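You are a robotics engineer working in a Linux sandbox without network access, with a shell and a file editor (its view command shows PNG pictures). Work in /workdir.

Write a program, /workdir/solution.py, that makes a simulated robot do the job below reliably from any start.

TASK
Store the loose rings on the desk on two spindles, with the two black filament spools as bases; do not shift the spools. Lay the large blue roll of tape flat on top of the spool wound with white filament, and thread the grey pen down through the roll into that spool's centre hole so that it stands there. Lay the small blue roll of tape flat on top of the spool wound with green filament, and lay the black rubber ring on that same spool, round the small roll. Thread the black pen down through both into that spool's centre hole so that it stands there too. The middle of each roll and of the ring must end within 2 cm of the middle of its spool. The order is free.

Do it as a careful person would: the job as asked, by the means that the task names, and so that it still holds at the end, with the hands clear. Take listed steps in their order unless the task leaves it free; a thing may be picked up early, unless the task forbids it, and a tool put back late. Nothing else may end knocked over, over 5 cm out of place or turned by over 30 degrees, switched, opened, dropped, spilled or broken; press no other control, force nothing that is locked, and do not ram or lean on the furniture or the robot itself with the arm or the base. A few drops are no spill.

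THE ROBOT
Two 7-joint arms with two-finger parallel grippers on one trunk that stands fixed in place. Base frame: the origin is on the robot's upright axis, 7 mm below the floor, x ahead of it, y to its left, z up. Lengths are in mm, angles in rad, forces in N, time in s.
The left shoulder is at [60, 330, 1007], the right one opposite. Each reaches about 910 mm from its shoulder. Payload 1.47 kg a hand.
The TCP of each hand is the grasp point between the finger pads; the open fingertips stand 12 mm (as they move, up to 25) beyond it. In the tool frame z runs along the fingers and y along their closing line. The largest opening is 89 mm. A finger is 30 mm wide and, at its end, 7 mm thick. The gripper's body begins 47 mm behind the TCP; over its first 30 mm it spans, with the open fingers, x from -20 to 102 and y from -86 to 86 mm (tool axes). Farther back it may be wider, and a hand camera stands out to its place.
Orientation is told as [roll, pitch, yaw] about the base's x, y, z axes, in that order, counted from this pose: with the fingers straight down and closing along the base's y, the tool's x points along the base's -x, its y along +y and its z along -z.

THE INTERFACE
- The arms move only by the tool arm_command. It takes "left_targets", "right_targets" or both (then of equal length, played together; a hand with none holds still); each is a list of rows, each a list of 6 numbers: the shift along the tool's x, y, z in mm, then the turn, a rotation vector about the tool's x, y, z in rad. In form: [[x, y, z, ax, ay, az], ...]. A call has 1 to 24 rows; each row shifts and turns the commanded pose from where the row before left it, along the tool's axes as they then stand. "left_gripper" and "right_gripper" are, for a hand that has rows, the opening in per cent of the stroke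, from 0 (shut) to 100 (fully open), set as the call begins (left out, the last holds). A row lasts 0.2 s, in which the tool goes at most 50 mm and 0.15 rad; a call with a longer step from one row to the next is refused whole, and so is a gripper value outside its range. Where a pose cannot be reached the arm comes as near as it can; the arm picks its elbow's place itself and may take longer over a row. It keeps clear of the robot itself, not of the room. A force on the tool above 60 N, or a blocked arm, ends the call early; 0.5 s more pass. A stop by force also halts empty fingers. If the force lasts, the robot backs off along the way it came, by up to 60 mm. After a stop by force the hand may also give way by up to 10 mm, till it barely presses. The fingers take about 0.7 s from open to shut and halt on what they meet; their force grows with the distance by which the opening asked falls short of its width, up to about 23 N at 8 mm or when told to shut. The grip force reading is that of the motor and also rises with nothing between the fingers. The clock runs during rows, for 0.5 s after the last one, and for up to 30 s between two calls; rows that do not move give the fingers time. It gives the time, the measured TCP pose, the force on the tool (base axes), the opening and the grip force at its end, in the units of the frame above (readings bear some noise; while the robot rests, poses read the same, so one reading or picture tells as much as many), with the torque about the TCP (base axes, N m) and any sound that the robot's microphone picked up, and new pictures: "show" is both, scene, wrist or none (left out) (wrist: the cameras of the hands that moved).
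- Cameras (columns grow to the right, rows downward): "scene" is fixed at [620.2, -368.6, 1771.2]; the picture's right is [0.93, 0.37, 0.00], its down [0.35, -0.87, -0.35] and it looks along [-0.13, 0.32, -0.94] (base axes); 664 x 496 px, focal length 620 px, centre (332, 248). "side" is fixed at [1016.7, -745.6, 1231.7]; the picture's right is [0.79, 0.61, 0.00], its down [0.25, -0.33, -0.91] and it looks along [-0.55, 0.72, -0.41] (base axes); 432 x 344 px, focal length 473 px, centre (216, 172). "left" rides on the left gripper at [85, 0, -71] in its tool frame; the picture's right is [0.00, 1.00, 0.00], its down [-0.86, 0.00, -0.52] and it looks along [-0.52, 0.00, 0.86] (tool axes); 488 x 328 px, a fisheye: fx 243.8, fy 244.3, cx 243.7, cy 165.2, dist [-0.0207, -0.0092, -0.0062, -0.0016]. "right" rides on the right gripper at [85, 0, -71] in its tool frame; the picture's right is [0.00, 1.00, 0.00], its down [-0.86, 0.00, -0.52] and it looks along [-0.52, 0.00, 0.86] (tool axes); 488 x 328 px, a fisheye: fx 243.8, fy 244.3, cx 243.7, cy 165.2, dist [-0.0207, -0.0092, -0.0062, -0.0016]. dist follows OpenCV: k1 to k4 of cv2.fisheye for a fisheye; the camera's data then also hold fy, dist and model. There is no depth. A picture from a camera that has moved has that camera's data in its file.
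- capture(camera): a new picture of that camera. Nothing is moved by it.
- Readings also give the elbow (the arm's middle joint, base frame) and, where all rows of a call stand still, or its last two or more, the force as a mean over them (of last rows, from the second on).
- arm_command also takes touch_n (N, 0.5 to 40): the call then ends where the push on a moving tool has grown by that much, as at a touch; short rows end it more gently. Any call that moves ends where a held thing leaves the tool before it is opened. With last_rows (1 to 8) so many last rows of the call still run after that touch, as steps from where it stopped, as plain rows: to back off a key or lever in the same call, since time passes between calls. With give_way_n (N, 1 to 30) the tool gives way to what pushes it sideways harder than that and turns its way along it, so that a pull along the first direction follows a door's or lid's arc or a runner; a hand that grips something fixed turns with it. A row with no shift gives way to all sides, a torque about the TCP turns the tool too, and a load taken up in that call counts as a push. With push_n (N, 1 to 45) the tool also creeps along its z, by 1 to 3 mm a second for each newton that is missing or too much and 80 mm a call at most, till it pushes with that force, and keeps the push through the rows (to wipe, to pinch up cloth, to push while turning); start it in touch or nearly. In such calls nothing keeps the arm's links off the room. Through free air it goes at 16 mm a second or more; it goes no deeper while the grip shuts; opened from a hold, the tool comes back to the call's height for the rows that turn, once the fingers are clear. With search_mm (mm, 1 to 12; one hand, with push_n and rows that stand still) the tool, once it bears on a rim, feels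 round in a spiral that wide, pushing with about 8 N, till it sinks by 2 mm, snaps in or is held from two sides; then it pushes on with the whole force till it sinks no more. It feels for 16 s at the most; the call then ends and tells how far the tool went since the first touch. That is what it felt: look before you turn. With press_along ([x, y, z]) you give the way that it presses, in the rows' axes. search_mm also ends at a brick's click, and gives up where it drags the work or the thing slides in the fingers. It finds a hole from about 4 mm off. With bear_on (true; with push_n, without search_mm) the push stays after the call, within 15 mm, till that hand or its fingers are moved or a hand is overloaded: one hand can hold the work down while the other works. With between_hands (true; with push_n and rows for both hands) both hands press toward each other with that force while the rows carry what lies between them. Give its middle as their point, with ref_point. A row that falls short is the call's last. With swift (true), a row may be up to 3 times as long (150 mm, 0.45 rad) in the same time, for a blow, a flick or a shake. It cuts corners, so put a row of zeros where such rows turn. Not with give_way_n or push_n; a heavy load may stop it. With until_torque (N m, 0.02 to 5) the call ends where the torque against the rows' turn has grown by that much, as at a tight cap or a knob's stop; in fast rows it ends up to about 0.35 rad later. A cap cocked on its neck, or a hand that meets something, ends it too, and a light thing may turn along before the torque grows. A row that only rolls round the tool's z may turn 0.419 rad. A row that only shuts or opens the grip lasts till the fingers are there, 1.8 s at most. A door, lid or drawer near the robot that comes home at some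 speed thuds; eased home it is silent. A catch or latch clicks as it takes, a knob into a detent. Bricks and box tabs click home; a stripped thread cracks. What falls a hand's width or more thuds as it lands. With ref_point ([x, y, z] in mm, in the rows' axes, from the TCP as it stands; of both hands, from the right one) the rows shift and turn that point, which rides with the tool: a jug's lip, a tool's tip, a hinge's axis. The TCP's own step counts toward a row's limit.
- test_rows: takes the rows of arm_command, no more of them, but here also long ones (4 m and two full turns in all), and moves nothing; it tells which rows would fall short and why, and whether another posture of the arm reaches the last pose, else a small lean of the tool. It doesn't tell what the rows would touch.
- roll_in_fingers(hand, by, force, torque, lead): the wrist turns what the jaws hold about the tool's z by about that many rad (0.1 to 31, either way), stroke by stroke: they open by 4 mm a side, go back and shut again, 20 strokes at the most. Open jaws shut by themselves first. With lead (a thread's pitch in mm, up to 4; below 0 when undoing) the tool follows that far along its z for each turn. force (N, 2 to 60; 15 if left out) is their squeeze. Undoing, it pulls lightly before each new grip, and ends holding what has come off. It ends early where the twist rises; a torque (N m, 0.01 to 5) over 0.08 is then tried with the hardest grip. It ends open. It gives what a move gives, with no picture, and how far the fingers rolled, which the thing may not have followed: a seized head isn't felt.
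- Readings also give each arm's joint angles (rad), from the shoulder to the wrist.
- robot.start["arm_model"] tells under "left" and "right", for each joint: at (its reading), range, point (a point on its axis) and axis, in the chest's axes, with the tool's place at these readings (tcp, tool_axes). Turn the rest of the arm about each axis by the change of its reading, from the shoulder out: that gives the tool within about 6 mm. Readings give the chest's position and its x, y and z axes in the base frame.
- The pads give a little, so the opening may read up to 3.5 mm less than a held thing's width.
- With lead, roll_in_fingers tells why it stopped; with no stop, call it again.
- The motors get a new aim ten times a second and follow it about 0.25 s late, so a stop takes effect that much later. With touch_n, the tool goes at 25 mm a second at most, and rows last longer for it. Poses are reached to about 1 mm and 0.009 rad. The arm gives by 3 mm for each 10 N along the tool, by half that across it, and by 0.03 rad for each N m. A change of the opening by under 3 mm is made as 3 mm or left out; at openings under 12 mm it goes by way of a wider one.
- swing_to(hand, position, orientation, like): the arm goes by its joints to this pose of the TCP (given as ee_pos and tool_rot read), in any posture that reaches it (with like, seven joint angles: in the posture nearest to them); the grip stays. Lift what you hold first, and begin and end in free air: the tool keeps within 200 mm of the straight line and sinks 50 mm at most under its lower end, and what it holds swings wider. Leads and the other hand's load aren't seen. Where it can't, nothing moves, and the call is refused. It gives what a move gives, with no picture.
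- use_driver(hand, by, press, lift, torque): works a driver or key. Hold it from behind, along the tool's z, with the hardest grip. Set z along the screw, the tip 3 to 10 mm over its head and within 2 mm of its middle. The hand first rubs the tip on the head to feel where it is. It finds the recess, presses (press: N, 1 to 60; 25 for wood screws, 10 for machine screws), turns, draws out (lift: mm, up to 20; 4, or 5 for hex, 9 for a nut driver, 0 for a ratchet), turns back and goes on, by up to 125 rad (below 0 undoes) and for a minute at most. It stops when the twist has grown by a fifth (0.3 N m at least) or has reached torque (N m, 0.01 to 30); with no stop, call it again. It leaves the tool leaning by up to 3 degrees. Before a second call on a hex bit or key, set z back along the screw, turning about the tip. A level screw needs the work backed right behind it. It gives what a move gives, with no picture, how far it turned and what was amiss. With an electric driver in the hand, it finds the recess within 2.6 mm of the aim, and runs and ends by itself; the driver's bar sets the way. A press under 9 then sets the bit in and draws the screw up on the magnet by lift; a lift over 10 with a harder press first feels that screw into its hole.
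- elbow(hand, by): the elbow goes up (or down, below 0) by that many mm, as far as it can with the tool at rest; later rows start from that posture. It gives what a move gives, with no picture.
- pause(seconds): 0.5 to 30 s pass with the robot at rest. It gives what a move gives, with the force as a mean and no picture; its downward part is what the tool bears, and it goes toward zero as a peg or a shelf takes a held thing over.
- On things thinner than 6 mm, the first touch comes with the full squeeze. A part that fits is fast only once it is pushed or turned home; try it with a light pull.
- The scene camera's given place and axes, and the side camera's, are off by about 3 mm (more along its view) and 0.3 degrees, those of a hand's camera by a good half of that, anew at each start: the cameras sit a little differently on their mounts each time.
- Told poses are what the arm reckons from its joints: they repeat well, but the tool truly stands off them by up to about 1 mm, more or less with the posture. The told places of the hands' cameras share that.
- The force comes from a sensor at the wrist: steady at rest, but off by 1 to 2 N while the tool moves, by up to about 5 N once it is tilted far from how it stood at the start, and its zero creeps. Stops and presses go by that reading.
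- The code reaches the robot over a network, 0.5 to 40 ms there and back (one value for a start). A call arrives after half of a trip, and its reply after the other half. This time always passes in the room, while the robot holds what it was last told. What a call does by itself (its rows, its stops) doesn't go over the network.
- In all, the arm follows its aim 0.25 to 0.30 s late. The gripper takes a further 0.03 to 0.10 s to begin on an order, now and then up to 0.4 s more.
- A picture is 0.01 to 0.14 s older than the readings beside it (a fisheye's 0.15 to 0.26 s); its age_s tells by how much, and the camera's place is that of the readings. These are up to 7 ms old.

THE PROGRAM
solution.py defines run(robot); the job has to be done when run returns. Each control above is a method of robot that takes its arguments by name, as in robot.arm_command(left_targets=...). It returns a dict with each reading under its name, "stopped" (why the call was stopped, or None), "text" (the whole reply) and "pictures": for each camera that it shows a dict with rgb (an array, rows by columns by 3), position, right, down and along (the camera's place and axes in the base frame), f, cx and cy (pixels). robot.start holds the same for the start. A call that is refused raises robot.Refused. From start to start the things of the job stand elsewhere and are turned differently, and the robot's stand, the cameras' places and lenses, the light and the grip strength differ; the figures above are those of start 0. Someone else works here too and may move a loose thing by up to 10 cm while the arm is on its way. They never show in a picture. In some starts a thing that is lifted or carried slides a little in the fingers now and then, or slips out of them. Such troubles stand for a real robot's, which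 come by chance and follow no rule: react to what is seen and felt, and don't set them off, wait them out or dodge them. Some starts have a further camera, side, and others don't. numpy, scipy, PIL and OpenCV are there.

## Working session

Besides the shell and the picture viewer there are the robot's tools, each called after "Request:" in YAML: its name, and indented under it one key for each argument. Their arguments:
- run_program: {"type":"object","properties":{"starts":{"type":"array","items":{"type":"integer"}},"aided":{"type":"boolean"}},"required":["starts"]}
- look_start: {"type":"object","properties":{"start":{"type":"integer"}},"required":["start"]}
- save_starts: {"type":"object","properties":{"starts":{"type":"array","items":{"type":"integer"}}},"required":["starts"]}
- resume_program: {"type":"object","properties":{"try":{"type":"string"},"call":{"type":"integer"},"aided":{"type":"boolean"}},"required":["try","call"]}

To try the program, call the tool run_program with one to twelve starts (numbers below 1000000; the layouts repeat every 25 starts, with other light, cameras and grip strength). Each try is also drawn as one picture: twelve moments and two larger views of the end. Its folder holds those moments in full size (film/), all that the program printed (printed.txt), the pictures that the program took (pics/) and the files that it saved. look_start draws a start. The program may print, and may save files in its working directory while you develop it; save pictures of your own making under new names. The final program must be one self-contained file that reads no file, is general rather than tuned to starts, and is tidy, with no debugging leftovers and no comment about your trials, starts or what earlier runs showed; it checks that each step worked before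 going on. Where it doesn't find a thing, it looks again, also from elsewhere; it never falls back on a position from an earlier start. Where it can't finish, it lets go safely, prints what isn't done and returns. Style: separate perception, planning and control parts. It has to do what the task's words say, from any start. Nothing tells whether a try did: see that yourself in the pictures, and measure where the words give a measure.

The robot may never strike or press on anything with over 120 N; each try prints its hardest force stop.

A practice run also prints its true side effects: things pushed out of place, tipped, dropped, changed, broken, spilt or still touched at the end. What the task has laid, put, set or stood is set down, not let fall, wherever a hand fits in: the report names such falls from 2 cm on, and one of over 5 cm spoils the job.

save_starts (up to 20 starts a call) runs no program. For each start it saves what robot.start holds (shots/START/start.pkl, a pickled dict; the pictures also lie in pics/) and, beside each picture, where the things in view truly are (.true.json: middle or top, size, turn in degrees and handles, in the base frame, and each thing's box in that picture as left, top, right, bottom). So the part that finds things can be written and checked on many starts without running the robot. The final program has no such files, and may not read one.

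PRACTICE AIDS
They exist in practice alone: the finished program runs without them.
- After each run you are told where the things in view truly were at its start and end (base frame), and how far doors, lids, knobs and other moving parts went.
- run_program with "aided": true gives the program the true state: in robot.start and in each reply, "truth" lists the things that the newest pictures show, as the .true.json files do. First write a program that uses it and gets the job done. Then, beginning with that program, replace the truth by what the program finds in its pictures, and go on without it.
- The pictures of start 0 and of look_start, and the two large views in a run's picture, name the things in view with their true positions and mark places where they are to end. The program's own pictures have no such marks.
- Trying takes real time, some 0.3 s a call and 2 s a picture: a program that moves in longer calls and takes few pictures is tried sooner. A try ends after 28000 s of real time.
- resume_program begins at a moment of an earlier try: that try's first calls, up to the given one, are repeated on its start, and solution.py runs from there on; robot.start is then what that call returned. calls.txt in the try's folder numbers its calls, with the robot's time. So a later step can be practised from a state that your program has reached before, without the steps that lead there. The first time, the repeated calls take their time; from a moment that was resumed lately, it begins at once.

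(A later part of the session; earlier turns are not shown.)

```bash
cd /workdir && sed -n 1,420p src/1_perception.py
```

```text
# ======================================================================================
# Perception
# ======================================================================================

# Tones are mixes of log red, green and blue: lightness, warmth and greenness.
TONE_MIX = np.array([[1 / 3, 1 / 3, 1 / 3], [1.0, 0.0, -1.0], [-0.5, 1.0, -0.5]], np.float32)
FISHEYE_FIELD = 1.0
CORE_THICKNESS = 3.0
MAP_CELL = 2.0
FAINT, LIKELY, FAIR, SURE = 0.45, 0.6, 0.68, 0.88
SPINDLE_IN_SIGHT = 8.0


def ramp(values, low, high):
    return np.clip((values - low) / (high - low), 0.0, 1.0)


def sample(image, pixels):
    """The image's values at pixels (N x 2 or M x N x 2), zero outside it."""
    grid = pixels.reshape(-1, *pixels.shape[-2:]).astype(np.float32)
    return cv2.remap(image, grid, None, cv2.INTER_LINEAR).reshape(pixels.shape[:-1] + image.shape[2:])


class View:
    """A picture and its camera."""

    def __init__(self, picture):
        self.eye = np.array(picture["position"], float)
        self.axes = np.array([picture["right"], picture["down"], picture["along"]], float)
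        self.focal = np.array([picture["f"], picture.get("fy", picture["f"])])
        self.middle = np.array([picture["cx"], picture["cy"]])
        self.distortion = [*picture["dist"][::-1], 1.0] if picture.get("model") == "fisheye" else None
        rgb = picture["rgb"].astype(np.float32)
        self.tones = np.log(cv2.GaussianBlur(rgb, (0, 0), 0.8) + 6.0) @ TONE_MIX.T
        self.usable = self._usable_part(rgb.shape[:2])
        self.coarse_edges, self.fine_edges = (self._edge_tensor(rgb, blur) for blur in (1.8, 0.9))

    def _usable_part(self, size):
        usable = np.pad(np.ones(np.subtract(size, 4), np.float32), 2)
        if self.distortion:
            offsets = (np.moveaxis(np.indices(size)[::-1], 0, -1) - self.middle) / self.focal
            usable[np.linalg.norm(offsets, axis=-1) > np.polyval(self.distortion, FISHEYE_FIELD)] = 0.0
        return usable

    def _edge_tensor(self, rgb, blur):
        """Products of the colours' slopes (xx, xy, yy), in units of the picture's grain."""
        down, right = np.gradient(np.log(cv2.GaussianBlur(rgb, (0, 0), blur) + 40.0), axis=(0, 1))
        slopes = [slope @ (TONE_MIX.T * np.float32([1.0, 0.9, 0.6])) for slope in (right, down)]
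        tensor = np.stack([(slopes[i] * slopes[j]).sum(-1) for i, j in ((0, 0), (0, 1), (1, 1))], -1)
        grain = np.median((tensor[..., 0] + tensor[..., 2])[self.usable > 0])
        return tensor / np.float32(max(grain, (0.005 / blur) ** 2))

    def project(self, points):
        local = (points - self.eye) @ self.axes.T
        if self.distortion:
            radius = np.maximum(np.hypot(local[..., 0], local[..., 1]), 1e-6)
            angle = np.minimum(np.arctan2(radius, local[..., 2]), 1.3)
            scale = angle * np.polyval(self.distortion, angle ** 2) / radius
        else:
            scale = 1 / np.maximum(local[..., 2], 1.0)
        return local[..., :2] * scale[..., None] * self.focal + self.middle

    def shows(self, points, things=()):
        """Which points are in the picture and not hidden behind one of the things."""
        shown = sample(self.usable, self.project(points)) > 0.99
        if things:
            rays = points + np.geomspace(2.0, 170.0, 30)[:, None, None] * unit(self.eye - points)
            for thing in things:
                shown &= thing.distance(rays).min(0) > -0.6
        return shown

    def normals(self, points, directions):
        """The normals, in the picture, of lines that run through the points in these directions."""
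        return unit(self.project(points + directions) - self.project(points)) @ [[0, 1], [-1, 0]]

    def tones_at(self, points):
        return sample(self.tones, self.project(points))

    def edge_support(self, points, normals, coarse=False):
        """From 0 to 1, how clearly edges run through the points, square to the normals in the picture."""
        xx, xy, yy = np.moveaxis(sample(self.coarse_edges if coarse else self.fine_edges, self.project(points)), -1, 0)
        x, y = np.moveaxis(normals, -1, 0)
        crosswise = np.maximum(xx * x * x + 2 * xy * x * y + yy * y * y, 0.0)
        strength = np.maximum(np.sqrt(crosswise) - np.sqrt(np.maximum(xx + yy - crosswise, 0.0)), 0.0)
        return strength / (strength + 5.0)


class HandCamera:
    """Makes views of a hand camera's pictures, in which the fingertips tell how it sits on its mount."""

    # The ends of a fingertip's edges: across the finger, outward from its pad, forward from its end.
    FINGERTIP_EDGES = np.array([
        [(15, 2.8, -1.7), (15, 6.2, -1.7)], [(15, 7.2, -2), (15, 7.2, -17)],
        [(15, 8, -19.5), (15, 10, -19.5)], [(15, 10.9, -22), (15, 10.9, -38)],
        [(-12, 0, -2), (12, 0, -2)], [(-14.2, 0, -4), (-14.2, 0, -30)]])

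    def __init__(self):
        self.offsets = []

    def view(self, picture, tool_pose, opening):
        view = View(picture)
        offset, support = self._offset(view, tool_pose, opening)
        if support > 0.38:
            self.offsets.append(offset)
        if self.offsets:
            view.eye += tool_pose[:3, :3] @ np.median(self.offsets, 0)
        self._leave_out_hand(view, tool_pose, opening)
        return view

    def _offset(self, view, tool_pose, opening):
        """The camera's offset from its told place, in the tool frame, and how well the picture bears it out."""
        edges = self.FINGERTIP_EDGES + [0.0, opening / 2, fingertip_reach(opening)]
        starts, ends = np.moveaxis(apply(tool_pose, np.concatenate([edges, edges * [1, -1, 1]])), 1, 0)
        points = np.concatenate(np.linspace(starts, ends, 6))
        normals = view.normals(points, np.tile(unit(ends - starts), (6, 1)))
        best = np.zeros(3)
        for step in (1.2, 0.3):
            trials = best + step * np.array(list(product(range(-5, 6), repeat=3)))
            support = view.edge_support(points - (trials @ tool_pose[:3, :3].T)[:, None], normals, step > 1).mean(1)
            best = trials[np.argmax(support - 0.0005 * (trials ** 2).sum(1))]
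        return best, support.max()

    @staticmethod
    def _leave_out_hand(view, tool_pose, opening):
        centres, radii, is_finger = hand_balls(round(opening))
        for side in (-1, 1):
            own = (side * centres[:, 1] >= 0) & (centres[:, 2] > CAMERA_PLACE[2] + 5.0)
            for part in (own & is_finger, own & (centres[:, 2] < 0.0)):
                rim = centres[part, None] + radii[part, None, None] * spokes(UP, 8)
                pixels = view.project(apply(tool_pose, rim.reshape(-1, 3)))
                cv2.fillConvexPoly(view.usable, cv2.convexHull(pixels.round().astype(np.int32)), 0.0)
        view.usable = cv2.erode(view.usable, np.ones((7, 7)))


def find_desk(view, height):
    """The desk is warmer and lighter than its surroundings, along two long edges and its free end."""
    ahead, leftward = np.meshgrid(np.arange(-200.0, 1400.0, 3.0), np.arange(-1100.0, 1100.0, 3.0), indexing="ij")
    points = np.dstack([ahead, leftward, np.full(ahead.shape, height)])
    woodiness = ndimage.gaussian_filter(view.tones_at(points) @ [0.3, 1.05, -0.7], 1.0)
    slopes = np.dstack(np.gradient(woodiness))
    steepness = np.linalg.norm(slopes, axis=-1)
    chosen = (steepness > 0.012) & ndimage.binary_erosion(view.shows(points), iterations=4)
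    places, inward = points[chosen][:, :2], slopes[chosen] / (steepness[chosen, None] + 0.015)
    offsets = np.arange(-1800.0, 1800.0, 2.0)

    def votes(normal, sign=1.0, among=True):
        weights = np.clip(sign * inward @ normal, 0.0, 1.0) ** 4 * among
        counts = np.bincount(((places @ normal - offsets[0]) / 2.0 + 0.5).astype(int), weights, len(offsets))
        return np.sqrt(ndimage.gaussian_filter1d(counts, 1.2))

    def frame(heading):
        along = np.array([np.cos(heading), np.sin(heading)])
        forward = np.array([along[1], -along[0]])
        front_votes = np.roll(ndimage.maximum_filter1d(votes(forward, -1.0), 15), -int(DESK_DEPTH / 2.0))
        sides = votes(forward) * front_votes
        back = offsets[sides.argmax()]
        inset = DESK_DEPTH / 2 - np.abs(places @ forward - back - DESK_DEPTH / 2)
        ends = votes(along, among=inset > 0)
        end = offsets[ends.argmax()]
        edge_run = (places @ along - end)[(np.abs(inset) < 12) & (np.abs(inward @ forward) > 0.6)]
        stops_there = (np.abs(edge_run - 150) < 150).sum() / ((np.abs(edge_run) < 300).sum() + 1)
        desk = Desk(np.r_[along * end + forward * back, height], np.array([[*along, 0.0], [*forward, 0.0], UP]))
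        return sides.max() * ends.max() * stops_there, desk

    rough = max(np.radians(np.arange(0.0, 360.0, 0.8)), key=lambda heading: frame(heading)[0])
    return max(map(frame, rough + np.radians(np.arange(-0.8, 0.9, 0.2))), key=lambda found: found[0])[1]


def outline(thing, eye):
    """Points on a thing's edges as they appear from the eye, and the edges' directions there."""
    shape = thing.shape
    if thing.name in PENS:
        side = unit(np.cross(thing.axis, eye - thing.centre))
        towards = np.cross(side, thing.axis)
        points = [np.linspace(thing.foot, thing.top, 36) + sign * shape.outer * side for sign in (-1, 1)]
        for end in (thing.foot, thing.top):
            bulge = -np.sign((eye - end) @ (end - thing.centre)) * 0.8 * shape.outer * towards
            points.append(end + bulge + np.linspace(-2.0, 2.0, 6)[:, None] * side)
        return np.concatenate(points), np.repeat([thing.axis, side], [72, 12], axis=0)
    outward = spokes(thing.axis, 48)
    tangents = np.cross(thing.axis, outward)
    if shape.rounding:
        core = thing.centre + outward * (shape.inner + shape.outer) / 2
        circles = [core + sign * shape.rounding * unit(np.cross(tangents, eye - core)) for sign in (-1, 1)]
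    else:
        bore = shape.inner + CORE_THICKNESS * (thing.name in ROLLS)
        circles = [thing.top + shape.outer * outward, thing.foot + shape.outer * outward, thing.top + bore * outward]
    return np.concatenate(circles), np.tile(tangents, (len(circles), 1))


def face(thing, eye):
    """Points well within a thing's outline, on the surface that is turned to the eye."""
    shape = thing.shape
    if thing.name in PENS:
        side = unit(np.cross(thing.axis, eye - thing.centre))
        return np.linspace(thing.foot, thing.top, 38)[1:-1] + shape.outer * np.cross(side, thing.axis)
    circle = spokes(thing.axis, 36) * (shape.inner + shape.outer + CORE_THICKNESS * (thing.name in ROLLS)) / 2
    if shape.rounding:
        return thing.centre + circle + shape.rounding * unit(eye - thing.centre - circle)
    return thing.top + circle


@dataclass(frozen=True)
class Sighting:
    """A thing as a picture shows it: the shares of it that are in view, that have edges, that have its colour."""
    thing: Thing
    motion: np.ndarray
    in_view: float
    edges: float
    colour: float

    @property
    def quality(self):
        return self.edges * ramp(self.colour, -0.2, 0.6) * min(1.0, self.in_view / 0.4)


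def fit(sights, things, shift, twist=(0.0, 0.0, 0.0), frame=None, hiding=(), squash=0.0):
    """Moves the things as one until their outlines lie on the pictures' edges.

    Shift and twist say how far off they may be along and about the frame's axes, squash by what
    share they may be shortened along its y. The search draws motions at random, each round
    from the spread of the best ones of the round before.
    """
    frame = make_pose(np.eye(3), things[0].centre) if frame is None else frame
    leeway, random = np.r_[shift, twist, squash / 2], np.random.default_rng(0)

    def motion(steps, rigid=False):
        steps = steps * leeway
        local = make_pose(Rotation.from_rotvec(steps[..., 3:6]).as_matrix(), steps[..., :3])
        if not rigid:
            local[..., 1, :] *= 1.0 - squash - steps[..., 6:]
        return frame @ local @ np.linalg.inv(frame)

    mean, trials = np.zeros(7), random.standard_normal((900, 7)) * (leeway > 0)
    for stage in range(12):
        current = motion(mean, rigid=True)
        moved, changes = [thing.moved(current) for thing in things], motion(trials) @ np.linalg.inv(current)
        support, colours = map(np.hstack, zip(*(sight.evidence(moved, hiding, changes, stage < 3) for sight in sights)))
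        if support.shape[1] < 12 or not colours.size:
            return Sighting(moved[0], current, 0.0, 0.0, 0.0)
        best = trials[np.argsort(0.003 * (trials ** 2).sum(1) - support.mean(1) - 0.25 * colours.mean(1))[:20]]
        mean = best.mean(0)
        trials = np.r_[[mean], best, mean + 0.3 * random.standard_normal((200, 20)) @ (best - mean)]
    return Sighting(moved[0], current, support.shape[1] / 84, ramp(support[0], 0.15, 0.35).mean(), colours[0].mean())


def fit_perched(guess, sight, sights, known):
    """Fits a thing that one of the sights shows where the guess lies, but that may lie higher and at a slant."""
    thing = sight.refit([guess], 3.0, ()).thing
    thing = replace(thing, centre=thing.centre + 35.0 * unit(sight.view.eye - thing.centre))
    for slide, rise, lean, hiding in ((0.3, 28.0, 0.35, ()), (1.5, 9.0, 0.15, ()), (1.5, 3.0, 0.04, known)):
        ray = unit(sight.view.eye - thing.centre)
        if thing.name in PENS:
            side = unit(np.cross(ray, thing.axis))
            axes, shift, twist = (thing.axis, side, np.cross(thing.axis, side)), (3.0 if hiding else 25.0, slide, rise), (0.0, lean, slide / 70)
        else:
            axes, shift, twist = (*across(ray), ray), (rise / 3, rise / 3, rise), (lean, lean, 0.0)
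        sighting = fit(sights, [thing], shift, twist, make_pose(np.transpose(axes), thing.centre), hiding)
        thing = sighting.thing
    return sighting


class Sight:
    """Finds and measures things in one view, telling their colours by the desk's."""

    def __init__(self, view, desk):
        self.view, self.desk = view, desk
        spots = desk.to_base(list(product(np.arange(20, 1100, 12), np.arange(20, DESK_DEPTH - 20, 12), [0])))
        wood = view.tones_at(spots)[view.shows(spots)]
        if len(wood) < 10:
            raise Setback("the desk is not in view")
        light, warmth, green = np.moveaxis(view.tones - np.median(wood[wood[:, 1] >= np.median(wood[:, 1])], 0), -1, 0)
        self.blue = ramp(-warmth, 0.6, 0.85)
        self.red = ramp(np.maximum(warmth, warmth / 2 - green), 0.2, 0.4)
        self.drab = np.maximum(ramp(-warmth, 0.15, 0.33), ramp(-light, 0.6, 1.0)) * ramp(warmth, -1.15, -0.9)
        self.unlike_wood = -warmth - 0.35 * light

    def _colour_map(self, name):
        return self.blue if name in ROLLS else self.red if name == TOY else self.drab

    def evidence(self, things, hiding, motions, coarse):
        """For each motion of the things, the support for the edges that show and the match of their faces' colours."""
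        view, hiding = self.view, [*things, *hiding]
        points, directions = map(np.concatenate, zip(*(outline(thing, view.eye) for thing in things)))
        support = view.edge_support(apply(motions, points), view.normals(points, directions), coarse)
        faces = [face(thing, view.eye) for thing in things]
        colours = [sample(self._colour_map(thing.name), view.project(apply(motions, spots)))[:, view.shows(spots, hiding)]
                   for thing, spots in zip(things, faces)]
        return support[:, view.shows(points, hiding)], np.hstack(colours)

    def refit(self, things, leeway, hiding):
        """Fits things that rest where they are thought to, give or take the leeway."""
        thing = things[0]
        sighting = fit([self], things, (leeway, leeway, 1.5), (0.0, 0.0, 0.008 * leeway * (thing.name in PENS)), None, hiding)
        settling = make_pose(np.eye(3), UP * (thing.centre - sighting.thing.centre))
        return replace(sighting, thing=sighting.thing.moved(settling), motion=settling @ sighting.motion)

    def guesses(self, name):
        return self._pen_guesses(name) if name in PENS else self._round_guesses(name)

    def search(self, name, known):
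        """Sightings of what may be a thing that lies on the desk, clear of the known ones."""
        sightings = [self.refit([guess], 3.0, known) for guess in self.guesses(name) if not guess.takes_place_of(known)]
        return [sighting for sighting in sightings if not sighting.thing.takes_place_of(known)]

    def toy(self):
        return next(iter(self._round_guesses(TOY)), None)

    def _plan_view(self, image, height):
        """The points of a level grid over the work area, the image there, and where that is known."""
        along, forward = np.meshgrid(np.arange(-90.0, WORK_AREA_LENGTH + 190.0, MAP_CELL),
                                     np.arange(-90.0, DESK_DEPTH + 90.0, MAP_CELL), indexing="ij")
        points = self.desk.to_base(np.dstack([along, forward, np.full(along.shape, height)]))
        return points, sample(image, self.view.project(points)), self.view.shows(points)

    def _peaks(self, scores, points, count):
        """The grid cells over the work area that score highest, each higher than those round it."""
        in_area = (self.desk.inset(points) > -8.0) & (self.desk.from_base(points)[..., 0] < WORK_AREA_LENGTH + 60.0)
        in_area &= np.min(list(self.desk.fitting_distances(points)), 0) > 0.0
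        scores = ndimage.gaussian_filter(scores, 0.7) * in_area
        cells = np.argwhere((scores > 0.25) & (scores == ndimage.maximum_filter(scores, 11)))
        return sorted(map(tuple, cells), key=lambda cell: -scores[cell])[:count]

    def _round_guesses(self, name, count=4):
        """Places where a round thing may lie flat on the desk."""
        shape = SHAPES[name]
        widest = shape.length / 2 if name in (RING, TOY) else shape.length
        points, colour, known = self._plan_view(self._colour_map(name), widest)
        steps = np.arange(-40, 41) * MAP_CELL
        radius = np.hypot(*np.meshgrid(steps, steps))
        bore = 0.0 if name in SPOOLS else shape.inner
        body = (radius >= bore) & (radius <= shape.outer)
        margin = ~body & (radius >= bore - 10.0) & (radius <= shape.outer + 10.0)
        scores = cv2.filter2D(np.where(known, colour, 0.3).astype(np.float32), -1, body / body.sum() - 0.8 * margin / margin.sum())
        return [Thing(name, points[cell] + UP * (shape.length / 2 - widest), UP) for cell in self._peaks(scores, points, count)]

    def _pen_guesses(self, name, count=8):
        """Places where a pen may lie on the desk: stripes that stand out from both their sides."""
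        points, image, known = self._plan_view(self.unlike_wood, PEN_SHAPE.outer)
        drab = sample(self.drab, self.view.project(points))
        known = ndimage.binary_erosion(known, iterations=4)
        known &= self.desk.from_base(points)[..., 1] > 6.0
        doubt = np.where(known & (self.desk.inset(points) > 8.0), 0.0, 0.25).astype(np.float32)
        cells = np.moveaxis(np.indices(image.shape)[::-1], 0, -1)
        offsets = np.moveaxis(np.indices((73, 73)) - 36, 0, -1) * MAP_CELL
        headings, scores = np.radians(np.arange(0, 180, 3)), []
        for heading in headings:
            along, side = np.array([[np.cos(heading), np.sin(heading)], [-np.sin(heading), np.cos(heading)]])
            flanks = [sample(image, cells + sign * side[::-1] * 9.0 / MAP_CELL) for sign in (-1, 1)]
            contrast = np.maximum(image - np.maximum(*flanks), (np.minimum(*flanks) - image) * drab)
            line = ramp(-np.abs(offsets @ side), -2.5, 0.0) * (np.abs(offsets @ along) < PEN_SHAPE.length / 2)
            scores.append(cv2.filter2D(np.maximum(ramp(contrast, 0.04, 0.28) * known, doubt), -1, line / line.sum()))
        best = headings[np.argmax(scores, 0)]
        return [Thing(name, points[cell], np.array([np.cos(best[cell]), np.sin(best[cell]), 0.0]) @ self.desk.axes)
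                for cell in self._peaks(np.max(scores, 0) - 0.1, points, count)]

    def spindle_length(self, spool):
        """The length of pen that clearly stands out of a spool's hole, however it leans.

        A piece counts where it has an edge on both sides; blue or wood in its place counts against it.
        """
        view = self.view
        side = unit(np.cross(UP, view.eye - spool.top))
        trials = np.array(list(product(np.linspace(-12, 12, 25), np.linspace(-0.5, 0.5, 71), (-0.3, 0.0, 0.3))))
        shift, sideways, forward = trials.T[..., None, None]
        axes = unit(UP + sideways * side + forward * np.cross(side, UP))
        spots = spool.top + shift * side + np.arange(15.0, 90.0, 3.0)[:, None] * axes
        flanks, normals = np.cross(axes, unit(view.eye - spots)), view.normals(spots, axes)
        edges = np.minimum(*(view.edge_support(spots + sign * PEN_SHAPE.outer * unit(flanks), normals) for sign in (-1, 1)))
        pixels = view.project(spots)
        marks = (ramp(edges, 0.15, 0.35) - 2.0 * (1.0 - sample(self.drab, pixels))) * sample(view.usable, pixels)
        return float((3.0 * np.linalg.norm(flanks, axis=-1) * marks).sum(1).max())

    def lightness(self, pen):
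        """How light a pen is against the desk beside it, at the points along it that show."""
        spots = face(pen, self.view.eye)
        side = 11.0 * unit(np.cross(pen.axis, self.view.eye - pen.centre))
        beside = np.maximum(self.view.tones_at(spots + side), self.view.tones_at(spots - side))
        return (self.view.tones_at(spots) - beside)[self.view.shows(spots), 0]

    def greenness(self, spool):
        """How much greener than its flange a spool's winding is, on the side that faces the camera."""
        outward = spokes(UP, 120)
        outward = outward[outward @ unit((self.view.eye - spool.centre) * LEVEL) > 0.75]
        spots = np.concatenate([spool.foot + 54.0 * outward + UP * height for height in range(6, 26, 2)])
        flange = self.view.tones_at(face(spool, self.view.eye))
        return float(np.percentile(self.view.tones_at(spots)[:, 2], 70) - np.median(flange[:, 2]))


class Tracker:
    """Keeps the world up to date with what the pictures show."""

    def __init__(self, world):
        self.world = world
        self.pen_shades = {}
        self.knows_spools = False

    def _accept(self, sighting):
        """Notes a sighting if it is good enough; less is asked of a thing that has no bare desk round it."""
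        if sighting.quality < (FAIR if self.world.desk.bears(sighting.thing) else FAINT):
            return False
        self.world.note(sighting.thing)
        return True

    def confirm(self, sight, name, leeway=8.0):
        """Measures a thing where it is thought to be. Tells whether it is there."""
        if name in PENS and self.world.is_stored(name):
            return sight.spindle_length(self.world.things[BASE_OF[name]]) > SPINDLE_IN_SIGHT
        return self._accept(sight.refit([self.world.things[name]], leeway, self.world.others(name)))

    def confirm_stack(self, sight, spool, held=()):
        """Measures a spool with the rings on it. As these hide it, a small shift counts only if it is bare."""
        stack = [thing for thing in self.world.stack(spool) if thing.name not in PENS]
        sighting = sight.refit(stack, 4.0, [*self.world.others(*(thing.name for thing in stack)), *held])
        if sighting.quality > FAIR and (len(stack) == 1 or level_distance(sighting.thing.centre, stack[0].centre) > 7.0):
            for thing in stack:
                self.world.note(thing.moved(sighting.motion))
        return sighting
```

```bash
cd /workdir && sed -n '421,$p' src/1_perception.py
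```

```text
    def confirm_neighbours(self, sight, name):
        """Measures the loose things that lie near a thing."""
        centre = self.world.things[name].centre
        for thing in self.world.others(name, TOY, *SPOOLS):
            if thing.distance(centre) < 130.0 and not self.world.is_stored(thing.name):
                self.confirm(sight, thing.name, 5.0)

    def locate(self, sight, name):
        """Finds a thing where it was, or elsewhere on the desk. Tells whether it did."""
        known, last = self.world.others(name), self.world.things.get(name)
        sightings = [sight.refit([last], 6.0, known)] if last else []
        if not last or sightings[0].quality < (SURE if self.world.desk.bears(last) else FAINT):
            sightings += sight.search(name, known)
        return self._take_best(sightings, sight)

    def pinpoint(self, sights, name):
        """Finds a thing however it lies, in sights from several sides. Tells whether it did."""
        world, known = self.world, self.world.others(name)
        on_spool = [world.goal(name)] if name == RING else []
        sightings = (fit_perched(guess, sight, sights, known)
                     for sight in sights for guess in sight.guesses(name)[:4] + on_spool)
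        return self._take_best([sighting for sighting in sightings if sighting.in_view > 1.4 and sighting.quality > LIKELY
                                and world.could_have_fallen_so(sighting.thing)], *sights)

    def _take_best(self, sightings, *sights):
        """Notes the best of the sightings if it is good enough. Tells whether it was."""
        desk, best = self.world.desk, max(sightings, key=lambda sighting: sighting.quality, default=None)
        if best is None or not self._accept(best):
            return False
        if desk.bears(best.thing):
            self.world.note(best.thing.laid_on(desk.below(best.thing.centre)))
            if best.thing.name in PENS:
                self._tell_pens_apart(best.thing, sights)
        return True

    def _tell_pens_apart(self, pen, sights):
        """Notes how light a pen is and, while both lie on the desk, makes the darker one the black pen."""
        shades, world = self.pen_shades, self.world
        shades[pen.name] = np.percentile(np.concatenate([sight.lightness(pen) for sight in sights]), 40)
        lying = [thing for thing in world.others() if thing.name in shades and world.desk.bears(thing)]
        if len(lying) == 2 and shades[BLACK_PEN] > shades[GREY_PEN]:
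            shades[BLACK_PEN], shades[GREY_PEN] = shades[GREY_PEN], shades[BLACK_PEN]
            for thing, twin in zip(lying, lying[::-1]):
                world.note(replace(thing, name=twin.name))

    def identify_spools(self, sights):
        """Takes the desk's height and the filaments' colours from a slanting sight of each spool."""
        rough = [self.world.things[name] for name in SPOOLS]
        sightings = [fit([sight], [spool], (6.0, 6.0, 6.0), hiding=self.world.others(spool.name))
                     for sight, spool in zip(sights, rough)]
        if min(sighting.quality for sighting in sightings) < FAIR:
            raise Setback("the spools are not where they seemed to be")
        spools = [sighting.thing for sighting in sightings]
        shades = [sight.greenness(spool) for sight, spool in zip(sights, spools)]
        if np.ptp(shades) < 0.12:
            raise Setback("the spools look alike from here")
        self.world.set_desk_height(np.mean([spool.foot[2] for spool in spools]))
        for name, index in zip((WHITE_SPOOL, GREEN_SPOOL), np.argsort(shades)):
            self.world.note(self.world.things[name].laid_on(self.world.desk.below(spools[index].centre)))
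        self.knows_spools = True

    def seat(self, sight, held, tool_pose):
        """How a held thing sits in the fingers now, in the tool frame; the same one unless it clearly moved."""
        shift, twist, clearly = (((0.0, 1.5, 0.0), (0.0, 0.1, 0.0), 3.0) if held.name in PENS
                                 else ((2.0, 1.5, 2.0), (0.03, 0.05, 0.03), 4.5))
        sighting = fit([sight], [held.moved(tool_pose)], shift, twist, tool_pose, self.world.others(held.name),
                             RING_SQUASH * (held.name == RING))
        seen = sighting.thing.moved(np.linalg.inv(tool_pose))
        swing = angle_between(seen.axis, held.axis)
        if sighting.quality < FAINT or swing > 0.3:
            raise Slip(f"the {held.name} is askew in the fingers")
        return seen if max(np.linalg.norm(seen.foot - held.foot), swing * held.shape.outer) > clearly else held
```

```bash
cd /workdir && cat src/2_planning.py src/3_control.py
```

```text
# ======================================================================================
# Planning
# ======================================================================================

JOINT_MARGIN = 0.08
LEAST_ELBOW_BEND = 0.62
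LEAST_WRIST_BEND = 0.3
BASE_BALLS, LINK_BALLS = 3, 11
ARMS_APART = 20.0
TRAVEL_MARGIN = 25.0
CARRY_MARGIN = 12.0
WORK_MARGIN = 2.5
APPROACH_HEIGHT = 35.0
LOOK_DISTANCE = 85.0
CAMERA_FREE_SIGHT = 0.35
PEN_LIFT = 10.0
PEN_SWAY = 0.2
# The ring is set down a little towards the hand, so that it rests firmly as the fingers open.
RING_OFFSET = 7.0


@dataclass(frozen=True)
class Grip:
    """A thing's width, the openings before, while and after it is held, and the fingertips' height over its foot."""
    width: float
    before: tuple
    during: float
    after: float
    floor_gap: float


PEN_GRIP = Grip(9.2, (28.0, 20.0), 8.0, 26.0, 0.7)
GRIPS = {RING: Grip(20.0, (42.0, 29.0), 10.0, 30.0, 1.5), LARGE_ROLL: Grip(18.0, (42.0, 30.0), 10.0, 32.0, 5.0),
         SMALL_ROLL: Grip(62.0, (84.0, 72.0), 54.0, 72.0, 6.0), GREY_PEN: PEN_GRIP, BLACK_PEN: PEN_GRIP}


class Kinematics:
    """The geometry of one arm; every method takes a stack of postures or poses."""

    def __init__(self, model, chest):
        self.at = np.array(model["at"])
        self.points = np.array(model["point"]) + chest
        self.axes = unit(np.array(model["axis"]))
        tool_axes = Rotation.from_matrix(np.array(model["tool_axes"]).T).as_matrix()
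        self.tool = make_pose(tool_axes, np.array(model["tcp"]) + chest)
        self.low, self.high = (np.array(model["range"]) + [JOINT_MARGIN, -JOINT_MARGIN]).T
        self.low[3], self.low[5] = LEAST_ELBOW_BEND, LEAST_WRIST_BEND
        self.shoulder = self.points[0]
        drawn_in = make_pose(turn(UP, np.pi) @ FINGERS_DOWN, self.shoulder + [265.0, 0.0, 70.0])
        self.fold = self.solve(drawn_in[None])[0][0, 1:6]

    def folded(self, heading, roll):
        """The posture with the hand drawn in, high and pointing down, at these angles of the outer joints."""
        return np.r_[heading, self.fold, roll]

    def forward(self, joints):
        """The tool's poses, and a point on each joint's axis and that axis."""
        rotation, offset = np.tile(np.eye(3), (len(joints), 1, 1)), np.zeros((len(joints), 3))
        points, axes = [], []
        for point, axis, angle in zip(self.points, self.axes, (joints - self.at).T):
            points.append(rotation @ point + offset)
            axes.append(rotation @ axis)
            rotation = rotation @ turn(axis, angle)
            offset = points[-1] - rotation @ point
        return make_pose(rotation, offset) @ self.tool, np.stack(points, 1), np.stack(axes, 1)

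    def pose(self, posture):
        return self.forward(posture[None])[0][0]

    def _step(self, joints, goals, damping, locked=()):
        """The least joint motion towards the goals, and how far off these are (m and rad)."""
        poses, points, axes = self.forward(joints)
        spin = goals[:, :3, :3] @ np.swapaxes(poses[:, :3, :3], 1, 2)
        error = np.c_[(goals[:, :3, 3] - poses[:, :3, 3]) / 1000, Rotation.from_matrix(spin).as_rotvec()]
        effect = np.concatenate([np.cross(axes, poses[:, None, :3, 3] - points) / 1000, axes], 2)
        effect[:, list(locked)] = 0.0
        normal = np.swapaxes(effect, 1, 2) @ effect + damping * np.eye(6)
        return (effect @ np.linalg.solve(normal, error[..., None]))[..., 0], np.linalg.norm(error, axis=1)

    def slack(self, joints):
        """How far postures are from the nearest joint limit."""
        return np.minimum(joints - self.low, self.high - joints).min(-1)

    def solve(self, goals, swivel=0.0):
        """Elbow-up postures for the poses, and which of them are usable."""
        reach = goals[:, :3, 3] - 250.0 * goals[:, :3, 2] - self.shoulder
        joints = np.tile([0.0, 0.3, swivel, 1.7, 0.0, 1.15, 0.0], (len(goals), 1))
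        joints[:, 0] = np.arctan2(reach[:, 1], reach[:, 0]) * np.sign(self.axes[0, 2])
        poses, _, axes = self.forward(joints)
        have, want = poses[:, :3, 1], goals[:, :3, 1]
        joints[:, 6] = np.arctan2((np.cross(have, want) * axes[:, 6]).sum(1), (have * want).sum(1))
        for damping in np.geomspace(1e-2, 1e-6, 18):
            step, error = self._step(joints, goals, damping, locked=[2])
            joints += step / np.maximum(1.0, np.abs(step).max(1, keepdims=True) / 0.4)
        joints = (joints + np.pi) % (2 * np.pi) - np.pi
        return joints, (error < 5e-4) & (self.slack(joints) > 0)

    def follow(self, posture, waypoints, pivot=TCP):
        """The postures that the arm takes on straight lines through the poses; None if it cannot."""
        track, start = [posture], self.pose(posture)
        least_slack = min(0.0, self.slack(posture)) - 0.02
        for waypoint in waypoints:
            for goal in straight_line(start, waypoint, 14.0, 0.07, pivot):
                joints = track[-1][None]
                for _ in range(2):
                    step, error = self._step(joints, goal[None], 1e-6)
                    joints = joints + step
                jump = np.abs(joints[0] - track[-1]).max()
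                if error[0] > 0.02 or jump > 0.3 or self.slack(joints[0]) < least_slack:
                    return None
                track.append(joints[0])
            start = waypoint
        return np.array(track)

    def balls(self, joints):
        """The tool's poses, and centres and radii of balls that enclose the links, from the base on."""
        poses, points, _ = self.forward(joints)
        shoulder, elbow, wrist = points[:, 1], points[:, 3], points[:, 5]
        centres = np.concatenate([np.linspace(shoulder - UP * 200.0, shoulder - UP * 100.0, 2, axis=1),
                                  np.linspace(shoulder, elbow, 4, axis=1),
                                  np.linspace(elbow, wrist, 6, axis=1)[:, 1:]], 1)
        return poses, centres, np.full(centres.shape[1], 85.0)


def pinch_pose(point, closing, down, lean, depth, width):
    """The pose whose pads meet at a point, the fingertips reaching depth below it.

    The hand leans about its closing line; a lean above zero raises the camera's side.
    """
    ahead, slant = np.cross(closing, down), max(abs(lean), 1e-6)
    rotation = np.c_[ahead, closing, down] @ turn((0.0, 1.0, 0.0), lean)
    behind = depth * np.tan(slant)
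    before = min(depth / np.tan(slant), FINGER_WIDTH / np.cos(slant) - behind)
    side = 1.0 if lean >= 0 else -1.0
    corner = point + down * depth - side * ahead * (before - behind) / 2
    return make_pose(rotation, corner - rotation @ [-side * FINGER_WIDTH / 2, 0.0, fingertip_reach(width)])


def way_out(pose, rise=APPROACH_HEIGHT):
    """The poses just over a work pose and farther back, from where the hand camera sees the work."""
    above = shifted(pose, UP * rise)
    return above, shifted(above, -LOOK_DISTANCE * pose[..., :3, 2])


@dataclass(frozen=True, eq=False)
class Grasp:
    """A way to take a thing; hand and posture (at the look pose) are filled in by the planner."""
    thing: Thing
    pose: np.ndarray
    opening: float
    cost: float
    hand: str = None
    posture: np.ndarray = None

    @property
    def held(self):
        """The thing in the tool frame."""
        return self.thing.moved(np.linalg.inv(self.pose))


def ring_grasps(thing):
    """Grasps by the wall, or right across a thing that fits between the fingers."""
    shape, grip = thing.shape, GRIPS[thing.name]
    radius = 0.0 if 2 * shape.outer < FULL_OPENING else (shape.inner + shape.outer) / 2
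    depth = shape.length / 2 - grip.floor_gap
    leans = np.radians([0, 10, -10, 20, -20, 28, 35, 42])
    for spoke, side, lean in product(spokes(thing.axis, 24), (1, -1) if radius else (1,), leans):
        pose = pinch_pose(thing.centre + radius * spoke, side * spoke, -thing.axis, lean, depth, grip.width)
        for rank, opening in enumerate(grip.before):
            yield Grasp(thing, pose, opening, 3.0 * abs(lean) + 4.0 * lean ** 2 + 1.5 * rank)


def pen_grasps(pen, leans, offsets, depths):
    """Grasps at offsets from the middle towards either end, with the hand leaning over that end.

    Each list begins with what is best.
    """
    for axis in (pen.axis, -pen.axis):
        down = -unit(UP - axis * axis[2])
        for choice in product(*map(enumerate, (np.radians(leans), offsets, depths, PEN_GRIP.before))):
            ranks, (lean, offset, depth, opening) = zip(*choice)
            pose = pinch_pose(pen.centre + offset * axis, np.cross(axis, down), down, lean, depth, PEN_GRIP.width)
            yield Grasp(replace(pen, axis=axis), pose, opening, np.dot(ranks, (0.4, 0.4, 1.5, 1.5)))


def grasps_for(thing, goal, is_perched):
    """The ways to take a thing to its goal. A pen that is to stand is taken near its head, at a slant."""
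    if thing.name not in PENS:
        return list(ring_grasps(thing))
    depths = [10.0] * is_perched + [PEN_SHAPE.outer - PEN_GRIP.floor_gap]
    if goal.is_upright_pen:
        return list(pen_grasps(thing, (45, 38, 52, 30, 22), (42.0, 30.0, 52.0), depths))
    return list(pen_grasps(thing, (0, 15, -15, 30, 45), (0.0, 20.0, -20.0, 40.0, -40.0), depths))


def set_down_pose(held, goal, rotation):
    """The tool pose, turned as little as possible from a rotation, that brings a held thing to its goal."""
    rotation = least_turn(rotation @ held.axis, goal.axis) @ rotation
    offset = rotation @ held.centre
    return make_pose(rotation, goal.centre - offset - RING_OFFSET * unit(offset * LEVEL) * (held.name == RING))


def set_down_poses(held, goal):
    """The tool poses that bring a held thing to its goal, turned every way about the vertical that serves."""
    if goal.tilt < 1.0:
        pose, headings = set_down_pose(held, goal, FINGERS_DOWN), np.radians(np.arange(0, 360, 10))
    else:
        pose = set_down_pose(held, replace(goal, axis=np.array([1.0, 0.0, 0.0])), FINGERS_DOWN)
        headings = np.arctan2(goal.axis[1], goal.axis[0]) + np.array([0.0, np.pi])
    return make_pose(turn(UP, headings), goal.centre) @ shifted(pose, -goal.centre)


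def descents(held, goal, rotation):
    """Ways to lower a thing, the best first: the pose to come down over, and the one to end at.

    The grip squashes the ring towards the hand, so it passes the small roll farther out.
    """
    final = set_down_pose(held, goal, rotation)
    ahead = unit(final[:3, :3] @ held.foot * LEVEL)
    if held.name == RING:
        return [(shifted(final, (RING_OFFSET + offset) * ahead), final) for offset in (2.0, 7.0, -3.0)]
    return [(shifted(final, offset * ahead),) * 2 for offset in ((0.0, -9.0, 9.0) if goal.is_upright_pen else (0.0, 0.0))]


def likeness(poses, pose):
    """From 0 to 1, how near poses are to another one."""
    difference = (poses - pose)[:, :3] / [1.0, 1.0, 1.0, 60.0]
    return np.exp(-(difference ** 2).sum((1, 2)))


def crowding(clearance):
    """The cost of passing close to something."""
    return 4.0 * np.clip(1 - clearance / 22.0, 0.0, None) ** 2


class Planner:
    """Chooses grasps, set-down poses and ways that are in reach and clear of everything known."""

    def __init__(self, world, arms, scene_eye):
        self.world, self.arms, self.scene_eye = world, arms, scene_eye
        self.parking_headings = {hand: self._parking_heading(hand) for hand in HANDS}
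        self.failed = []

    def gaps(self, centres, radii, ignore=(), may_touch_desk=False):
        """For each set of balls, its distance from each obstacle."""
        heights = self.world.desk.distance(centres)
        distances = [np.where(may_touch_desk & (heights > -0.5), np.inf, heights)]
        sway = PEN_SWAY * np.clip(heights, 0.0, PEN_SHAPE.length)
        distances += [thing.distance(centres) - sway * thing.is_upright_pen for thing in self.world.others(*ignore)]
        distances += self.world.desk.fitting_distances(centres)
        return np.stack([(distance - radii).min(-1) for distance in distances], -1)

    def hand_clearance(self, poses, opening, ignore):
        """The hand's clearance at work, where the fingers are meant to come down to the desk."""
        centres, radii, is_finger = hand_balls(opening)
        return self.gaps(apply(poses, centres), radii, ignore, is_finger).min(-1)

    def _body(self, hand, track, opening):
        poses, centres, radii = self.arms[hand].kinematics.balls(track)
        hand_centres, hand_radii, _ = hand_balls(round(opening))
        return np.concatenate([centres, apply(poses, hand_centres)], 1), np.r_[radii, hand_radii]

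    def track_gaps(self, hand, track, opening, other_posture, ignore=()):
        """For each posture, the arm's distance from each obstacle and the other arm, and the hand's from its own base."""
        centres, radii = self._body(hand, track, opening)
        other_centres, other_radii = self._body(other_hand(hand), other_posture[None], FULL_OPENING)
        robot = [[(cdist(own, other_centres[0]) - other_radii - radii[:, None]).min() - ARMS_APART,
                  (cdist(own[LINK_BALLS:], own[:BASE_BALLS]) - radii[:BASE_BALLS] - radii[LINK_BALLS:, None]).min()]
                 for own in centres]
        return np.c_[self.gaps(centres[:, BASE_BALLS:], radii[BASE_BALLS:], ignore), robot]

    @staticmethod
    def keeps_clear(gaps, margin):
        """Whether a way keeps the margin, or at least the distance that its two ends have."""
        return bool((gaps >= np.minimum(margin, np.minimum(gaps[0], gaps[-1]) - 1.5)).all())

    def route(self, hand, goal, opening):
        """Postures through which the empty arm can swing to a posture."""
        start, other_posture = self.arms[hand].posture, self.arms[other_hand(hand)].posture
        folded = self.arms[hand].kinematics.folded

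        def drawn_in(posture, share):
            return posture + share * (folded(posture[0], posture[6]) - posture)

        detours = [[], [drawn_in((start + goal) / 2, 0.4)], [drawn_in(start, 0.5)], [drawn_in(goal, 0.5)]]
        detours += [[drawn_in(start, share), drawn_in(goal, share)] for share in (0.5, 1.0)]
        ahead = [folded(0.0, posture[6]) for posture in (start, goal)]
        detours += [ahead, [drawn_in(start, 1.0), *ahead, drawn_in(goal, 1.0)]]
        for margin, detour in product((TRAVEL_MARGIN, CARRY_MARGIN), detours):
            stops = [start, *detour, goal]
            legs = [np.linspace(a, b, 3 + int(np.abs((b - a) * [4, 4, 3, 3, 2, 2, 1]).max() / 0.15))
                    for a, b in zip(stops, stops[1:])]
            if self.keeps_clear(self.track_gaps(hand, np.concatenate(legs), opening, other_posture), margin):
                return stops[1:]
        raise Setback(f"the {hand} arm has no clear way")

    def parking(self, hand):
        return self.arms[hand].kinematics.folded(self.parking_headings[hand], self.arms[hand].posture[6])

    def _parking_heading(self, hand):
        """The heading to which the folded arm can turn to be off the work area and out of the scene camera's sight."""
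< truncated lines 303-321 >
... slant)
        poses = make_pose(rotations, point - rotations @ (CAMERA_PLACE + distance * sight))
        options = []
        for hand in hands:
            postures, usable = self.arms[hand].kinematics.solve(poses)
            room = self.track_gaps(hand, postures, FULL_OPENING, self.parking(other_hand(hand))).min(1)
            options += [(hand, postures[i], rotations[i] @ sight) for i in np.flatnonzero(usable & (room > TRAVEL_MARGIN))]
        options.sort(key=lambda option: np.abs(option[1] - self.arms[option[0]].posture).sum())
        chosen = options[:1]
        for _ in options[1:8]:
            chosen.append(min(options, key=lambda option: max(option[2] @ earlier[2] for earlier in chosen)))
        return [option[:2] for option in chosen]

    def next_move(self, name):
        """A grasp and the goal for what it takes: the named thing's own, or a place aside for it or for a neighbour."""
        thing, goal = self.world.things[name], self.world.goal(name)
        if grasp := self.grasp(thing, goal):
            return grasp, goal
        in_the_way = [other for other in self.world.others(name, TOY, *SPOOLS) if thing.gap(other) < 25.0 and not other.is_upright_pen]
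        for other in (thing, *in_the_way):
            if move := self.relay(other, self.world.goal(other.name)):
                return move
        raise Setback(f"there is no way to take the {name}")

    def grasp(self, thing, goal):
        """The best grasp from which the same hand can bring the thing to the goal, or None."""
        grasps = grasps_for(thing, goal, not self.world.desk.bears(thing))
        poses = np.array([grasp.pose for grasp in grasps])
        options = []
        for hand, swivel in product(HANDS, (0.0, 0.5, -0.5) if thing.name in PENS else (0.0,)):
            arm = self.arms[hand]
            at_work, work_usable = arm.kinematics.solve(poses, swivel)
            at_look, look_usable = arm.kinematics.solve(way_out(poses)[1], swivel)
            strain = 4.0 * np.clip(0.35 - arm.kinematics.slack(at_work), 0.0, None) + abs(swivel)
            strain += 0.08 * np.abs(at_look - arm.posture).sum(1)
            strain += sum(3.0 * likeness(poses, failed.pose) for failed in self.failed if failed.hand == hand)
            options += [replace(grasps[i], hand=hand, posture=at_look[i], cost=grasps[i].cost + strain[i])
                        for i in np.flatnonzero(work_usable & look_usable)]
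        best = None
        for option in sorted(options, key=lambda grasp: grasp.cost):
            bound = best.cost if best else np.inf
            if option.cost >= bound:
                break
            clearance = self._approach_clearance(option)
            cost = option.cost + crowding(clearance)
            if cost >= bound or clearance < WORK_MARGIN:
                continue
            cost += min((extra for extra, _ in self._set_downs(option.hand, option.held, goal, option.posture)),
                        default=np.inf)
            if cost < bound and self._works_out(option, goal):
                best = replace(option, cost=cost)
        return best

    def adjusted(self, grasp, goal):
        """The grasp, moved to where its thing is now seen; None if that is far or does not work out."""
        before, now = grasp.thing, self.world.things[grasp.thing.name]
        if np.linalg.norm(now.centre - before.centre) > 20.0 or abs(now.axis @ before.axis) < 0.98:
            return None
        rotation = least_turn(before.axis, now.axis)
        motion = make_pose(rotation, now.centre - rotation @ before.centre)
        grasp = replace(grasp, thing=before.moved(motion), pose=motion @ grasp.pose,
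                        posture=self.arms[grasp.hand].posture)
        return grasp if self._approach_clearance(grasp) > 0.5 and self._works_out(grasp, goal) else None

    def relay(self, thing, goal):
        """A grasp and a free place on the desk from which the thing can then be taken to its goal, or None."""
        desk = self.world.desk
        spots = desk.to_base(list(product(np.arange(60.0, WORK_AREA_LENGTH - 50.0, 40.0),
                                          np.arange(130.0, DESK_DEPTH - 50.0, 40.0), [0.0])))
        axes = spokes(UP, 8)[:4] if thing.name in PENS else [UP]
        places = [replace(thing, axis=axis).laid_on(spot) for spot, axis in product(spots, axes)]
        room = np.array([min(self.gaps(*place.balls(), [thing.name], True).min(), desk.inset(place.balls()[0]).min() + 20.0)
                         for place in places])
        detour = np.array([np.linalg.norm(place.centre - thing.centre) for place in places])
        for index in np.argsort(0.2 * detour - np.minimum(room, 50.0))[:60]:
            grasp = room[index] > 20.0 and self.grasp(places[index], goal) and self.grasp(thing, places[index])
            if grasp:
                return grasp, places[index]
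        return None

    def _approach_clearance(self, grasp):
        """The hand's clearance on its way down; it is spared the margin to what a perched thing lies on."""
        above, look = way_out(grasp.pose)
        poses = np.concatenate([straight_line(look, above, 30.0, 1.0), straight_line(above, grasp.pose, 12.0, 1.0)])
        spared = 0.0 if self.world.desk.bears(grasp.thing) else WORK_MARGIN
        return self.hand_clearance(poses, grasp.opening, [grasp.thing.name]).min() + spared

    def _works_out(self, grasp, goal):
        track = self.arms[grasp.hand].kinematics.follow(grasp.posture, [way_out(grasp.pose)[0], grasp.pose])
        return (track is not None and self._links_clear(grasp.hand, track)
                and self.carry(grasp.hand, track[-1], grasp.held, goal) is not None)

    def _links_clear(self, hand, track):
        """Whether the links are clear of the room, and the whole arm of the robot."""
        _, centres, radii = self.arms[hand].kinematics.balls(track)
        return (self.gaps(centres[:, BASE_BALLS:], radii[BASE_BALLS:]).min() > 0.0
                and self.track_gaps(hand, track, FULL_OPENING, self.parking(other_hand(hand)))[:, -2:].min() > CARRY_MARGIN)

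    def _set_downs(self, hand, held, goal, posture):
        """Pairs of cost and tool pose for setting a held thing down, the best first."""
        kinematics = self.arms[hand].kinematics
        poses = set_down_poses(held, goal)
        postures, usable = kinematics.solve(poses)
        if not usable.any():
            return []
        poses, postures = poses[usable], postures[usable]
        clearance = self.hand_clearance(poses, GRIPS[held.name].after, (held.name, BASE_OF[held.name]))
        costs = (crowding(clearance) - crowding(clearance.max()) + 0.15 * np.abs(postures - posture).sum(1)
                 + 4.0 * np.clip(0.35 - kinematics.slack(postures), 0.0, None))
        return [(costs[i], poses[i]) for i in np.argsort(costs) if clearance[i] > WORK_MARGIN]

    def hover_height(self, goal):
        """How far over its goal a thing is clear of what is stacked there."""
        tops = [thing.top[2] for thing in self.world.others(goal.name, *PENS)
                if level_distance(thing.centre, goal.centre) < SPOOL_SHAPE.outer]
        return max([goal.foot[2], *tops]) - goal.foot[2] + CARRY_MARGIN + 8.0

    def carry(self, hand, posture, held, goal):
        """Poses that take a held thing's foot on straight lines to just over its goal; or None."""
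        kinematics, other_posture = self.arms[hand].kinematics, self.parking(other_hand(hand))
        start, (centres, radii) = kinematics.pose(posture), held.balls()
        for _, final in self._set_downs(hand, held, goal, posture)[:6]:
            for way in self._ways(start, shifted(final, UP * self.hover_height(goal)), held, goal):
                track = kinematics.follow(posture, way, held.foot)
                if track is None:
                    break
                gaps = np.c_[self.track_gaps(hand, track, GRIPS[held.name].width, other_posture, [held.name]),
                             self.gaps(apply(kinematics.forward(track)[0], centres), radii, [held.name])]
                if self.keeps_clear(gaps, CARRY_MARGIN):
                    ending = kinematics.follow(track[-1], [final, *way_out(final)])
                    if ending is not None and self._links_clear(hand, ending):
                        return way
                    break
        return None

    def _ways(self, start, hover, held, goal):
        """Ways to carry a thing, the lowest first. A pen is set upright with its foot close over the desk."""
        rise = max(held.moved(hover).foot[2] - held.moved(start).foot[2], 0.0)
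        if goal.is_upright_pen:
            lifted = shifted(start, UP * PEN_LIFT)
            foot = held.moved(lifted).foot
            for spot in (self._roomy_spot(foot, held.name), foot):
                upright = shifted(hover, spot - held.moved(hover).foot)
                yield [lifted, upright, shifted(upright, UP * (rise - PEN_LIFT)), hover]
        for share in (0.3, 0.6, 1.0):
            yield [shifted(start, UP * share * rise), hover]
        for extra in (30.0, 110.0):
            yield [shifted(start, UP * (rise + extra)), shifted(hover, UP * extra), hover]

    def _roomy_spot(self, near, name):
        """A point level with and close to another that is well away from all things and the desk's edges."""
        spots = near + np.concatenate([radius * spokes(UP, 16) for radius in range(0, 141, 20)])
        room = np.minimum(self.gaps(spots[:, None], np.zeros(1), [name], True).min(-1), self.world.desk.inset(spots))
        return spots[np.argmax(np.minimum(room, 80.0) - 0.3 * level_distance(spots, near))]


def other_hand(hand):
    return HANDS[1 - HANDS.index(hand)]

# ======================================================================================
# Control
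# ======================================================================================

ROWS_PER_CALL = 24
STILL_ROW = [0.0] * 6


class Arm:
    """Moves one arm and keeps its latest readings and its commanded pose."""

    def __init__(self, robot, hand):
        self.robot, self.hand, self.camera = robot, hand, HandCamera()
        self.kinematics = Kinematics(robot.start["arm_model"][hand], np.array(robot.start["chest position"]))
        self._read(robot.start)
        self.aim = self.pose
        self.held = None
        self.trail = []

    def _read(self, reply):
        rotation = Rotation.from_euler("xyz", reply[f"{self.hand}_tool_rot"]).as_matrix() @ FINGERS_DOWN
        self.pose = make_pose(rotation, reply[f"{self.hand}_ee_pos"])
        self.posture = np.array(reply[f"{self.hand}_joint angles"])
        self.opening = reply[f"{self.hand}_width"]
        self.is_gripping = reply[f"{self.hand}_finger_force"] > 1.5
        return reply["stopped"]

    def _command(self, rows, **options):
        try:
            return self._read(self.robot.arm_command(**{f"{self.hand}_targets": rows}, **options))
        except self.robot.Refused as refusal:
            raise Setback(f"the {self.hand} arm refused a move: {refusal}") from refusal

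    def _play(self, poses, **options):
        """Sends the tool through poses, a row each. Tells why it stopped early, if it did."""
        for first in range(0, len(poses), ROWS_PER_CALL):
            part = [self.aim, *poses[first:first + ROWS_PER_CALL]]
            stopped = self._command([np.concatenate(pose_step(a, b)).tolist() for a, b in zip(part, part[1:])],
                                    **options)
            self.aim = part[-1]
            if stopped:
                passed = np.concatenate([part[:1], *(straight_line(a, b, 0.2, 0.002) for a, b in zip(part, part[1:]))])
                nearest = passed[np.linalg.norm(passed[:, :3, 3] - self.pose[:3, 3], axis=1).argmin()]
                self.aim = self.pose if "measured one" in stopped else nearest
                return stopped
            shift, spin = pose_step(self.pose, self.aim)
            if np.linalg.norm(shift) > 6.0 or np.linalg.norm(spin) > 0.05:
                self.aim = self.pose
                return "it fell short"
        return None

    def _check_hold(self, stopped):
        if self.held and (not self.is_gripping or "left the tool" in (stopped or "")):
            raise Slip(f"the {self.held.name} slipped")

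    def glide(self, *waypoints, stride=28.0, twist=0.13):
        """Moves through free air: the TCP, or the foot of what is held, goes on straight lines."""
        pivot = self.held.foot if self.held else TCP
        stops = [self.aim, *waypoints]
        stopped = self._play(np.concatenate([straight_line(a, b, stride, twist, pivot, eased=True)
                                             for a, b in zip(stops, waypoints)]))
        self._check_hold(stopped)
        if stopped:
            raise Setback(f"the {self.hand} arm did not get through: {stopped}")

    def carry(self, way):
        """Glides through poses and remembers them as the way back."""
        for pose in way:
            self.glide(pose)
            self.trail.append(pose)

    def feel(self, goal, stride, force):
        """Moves towards a pose until it meets something. Tells whether it did."""
        stopped = self._play(straight_line(self.aim, goal, stride, 0.03), touch_n=force)
        self._check_hold(stopped)
        return stopped is not None

    def rest(self, seconds):
        self._check_hold(self._read(self.robot.pause(seconds=seconds)))

    def picture(self):
        """The hand camera's view once the arm has come to rest."""
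        self.rest(0.5)
        return self.camera.view(self.robot.capture(camera=self.hand)["pictures"][self.hand], self.pose, self.opening)

    def swing(self, posture, splits=2):
        """Moves by the joints; a swing that is refused as too wide is made in halves."""
        pose = self.kinematics.pose(posture)
        orientation = Rotation.from_matrix(pose[:3, :3] @ FINGERS_DOWN).as_euler("xyz")
        try:
            stopped = self._read(self.robot.swing_to(hand=self.hand, position=pose[:3, 3].tolist(),
                                                     orientation=orientation.tolist(), like=posture.tolist()))
        except self.robot.Refused as refusal:
            if not splits:
                raise Setback(f"the {self.hand} arm cannot swing there: {refusal}") from refusal
            self.swing((self.posture + posture) / 2, splits - 1)
            self.swing(posture, splits - 1)
            return
        self.aim = self.pose if stopped else pose
        if stopped:
            raise Setback(f"the {self.hand} arm did not get through: {stopped}")

    def set_opening(self, opening):
        """Opens or shuts the fingers and waits until they rest."""
        for _ in range(3):
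            before = self.opening
            self._command([STILL_ROW] * 2, **{f"{self.hand}_gripper": min(100.0, 100 * opening / FULL_OPENING)})
            if abs(self.opening - opening) < 1.5 or abs(self.opening - before) < 0.5:
                return
```

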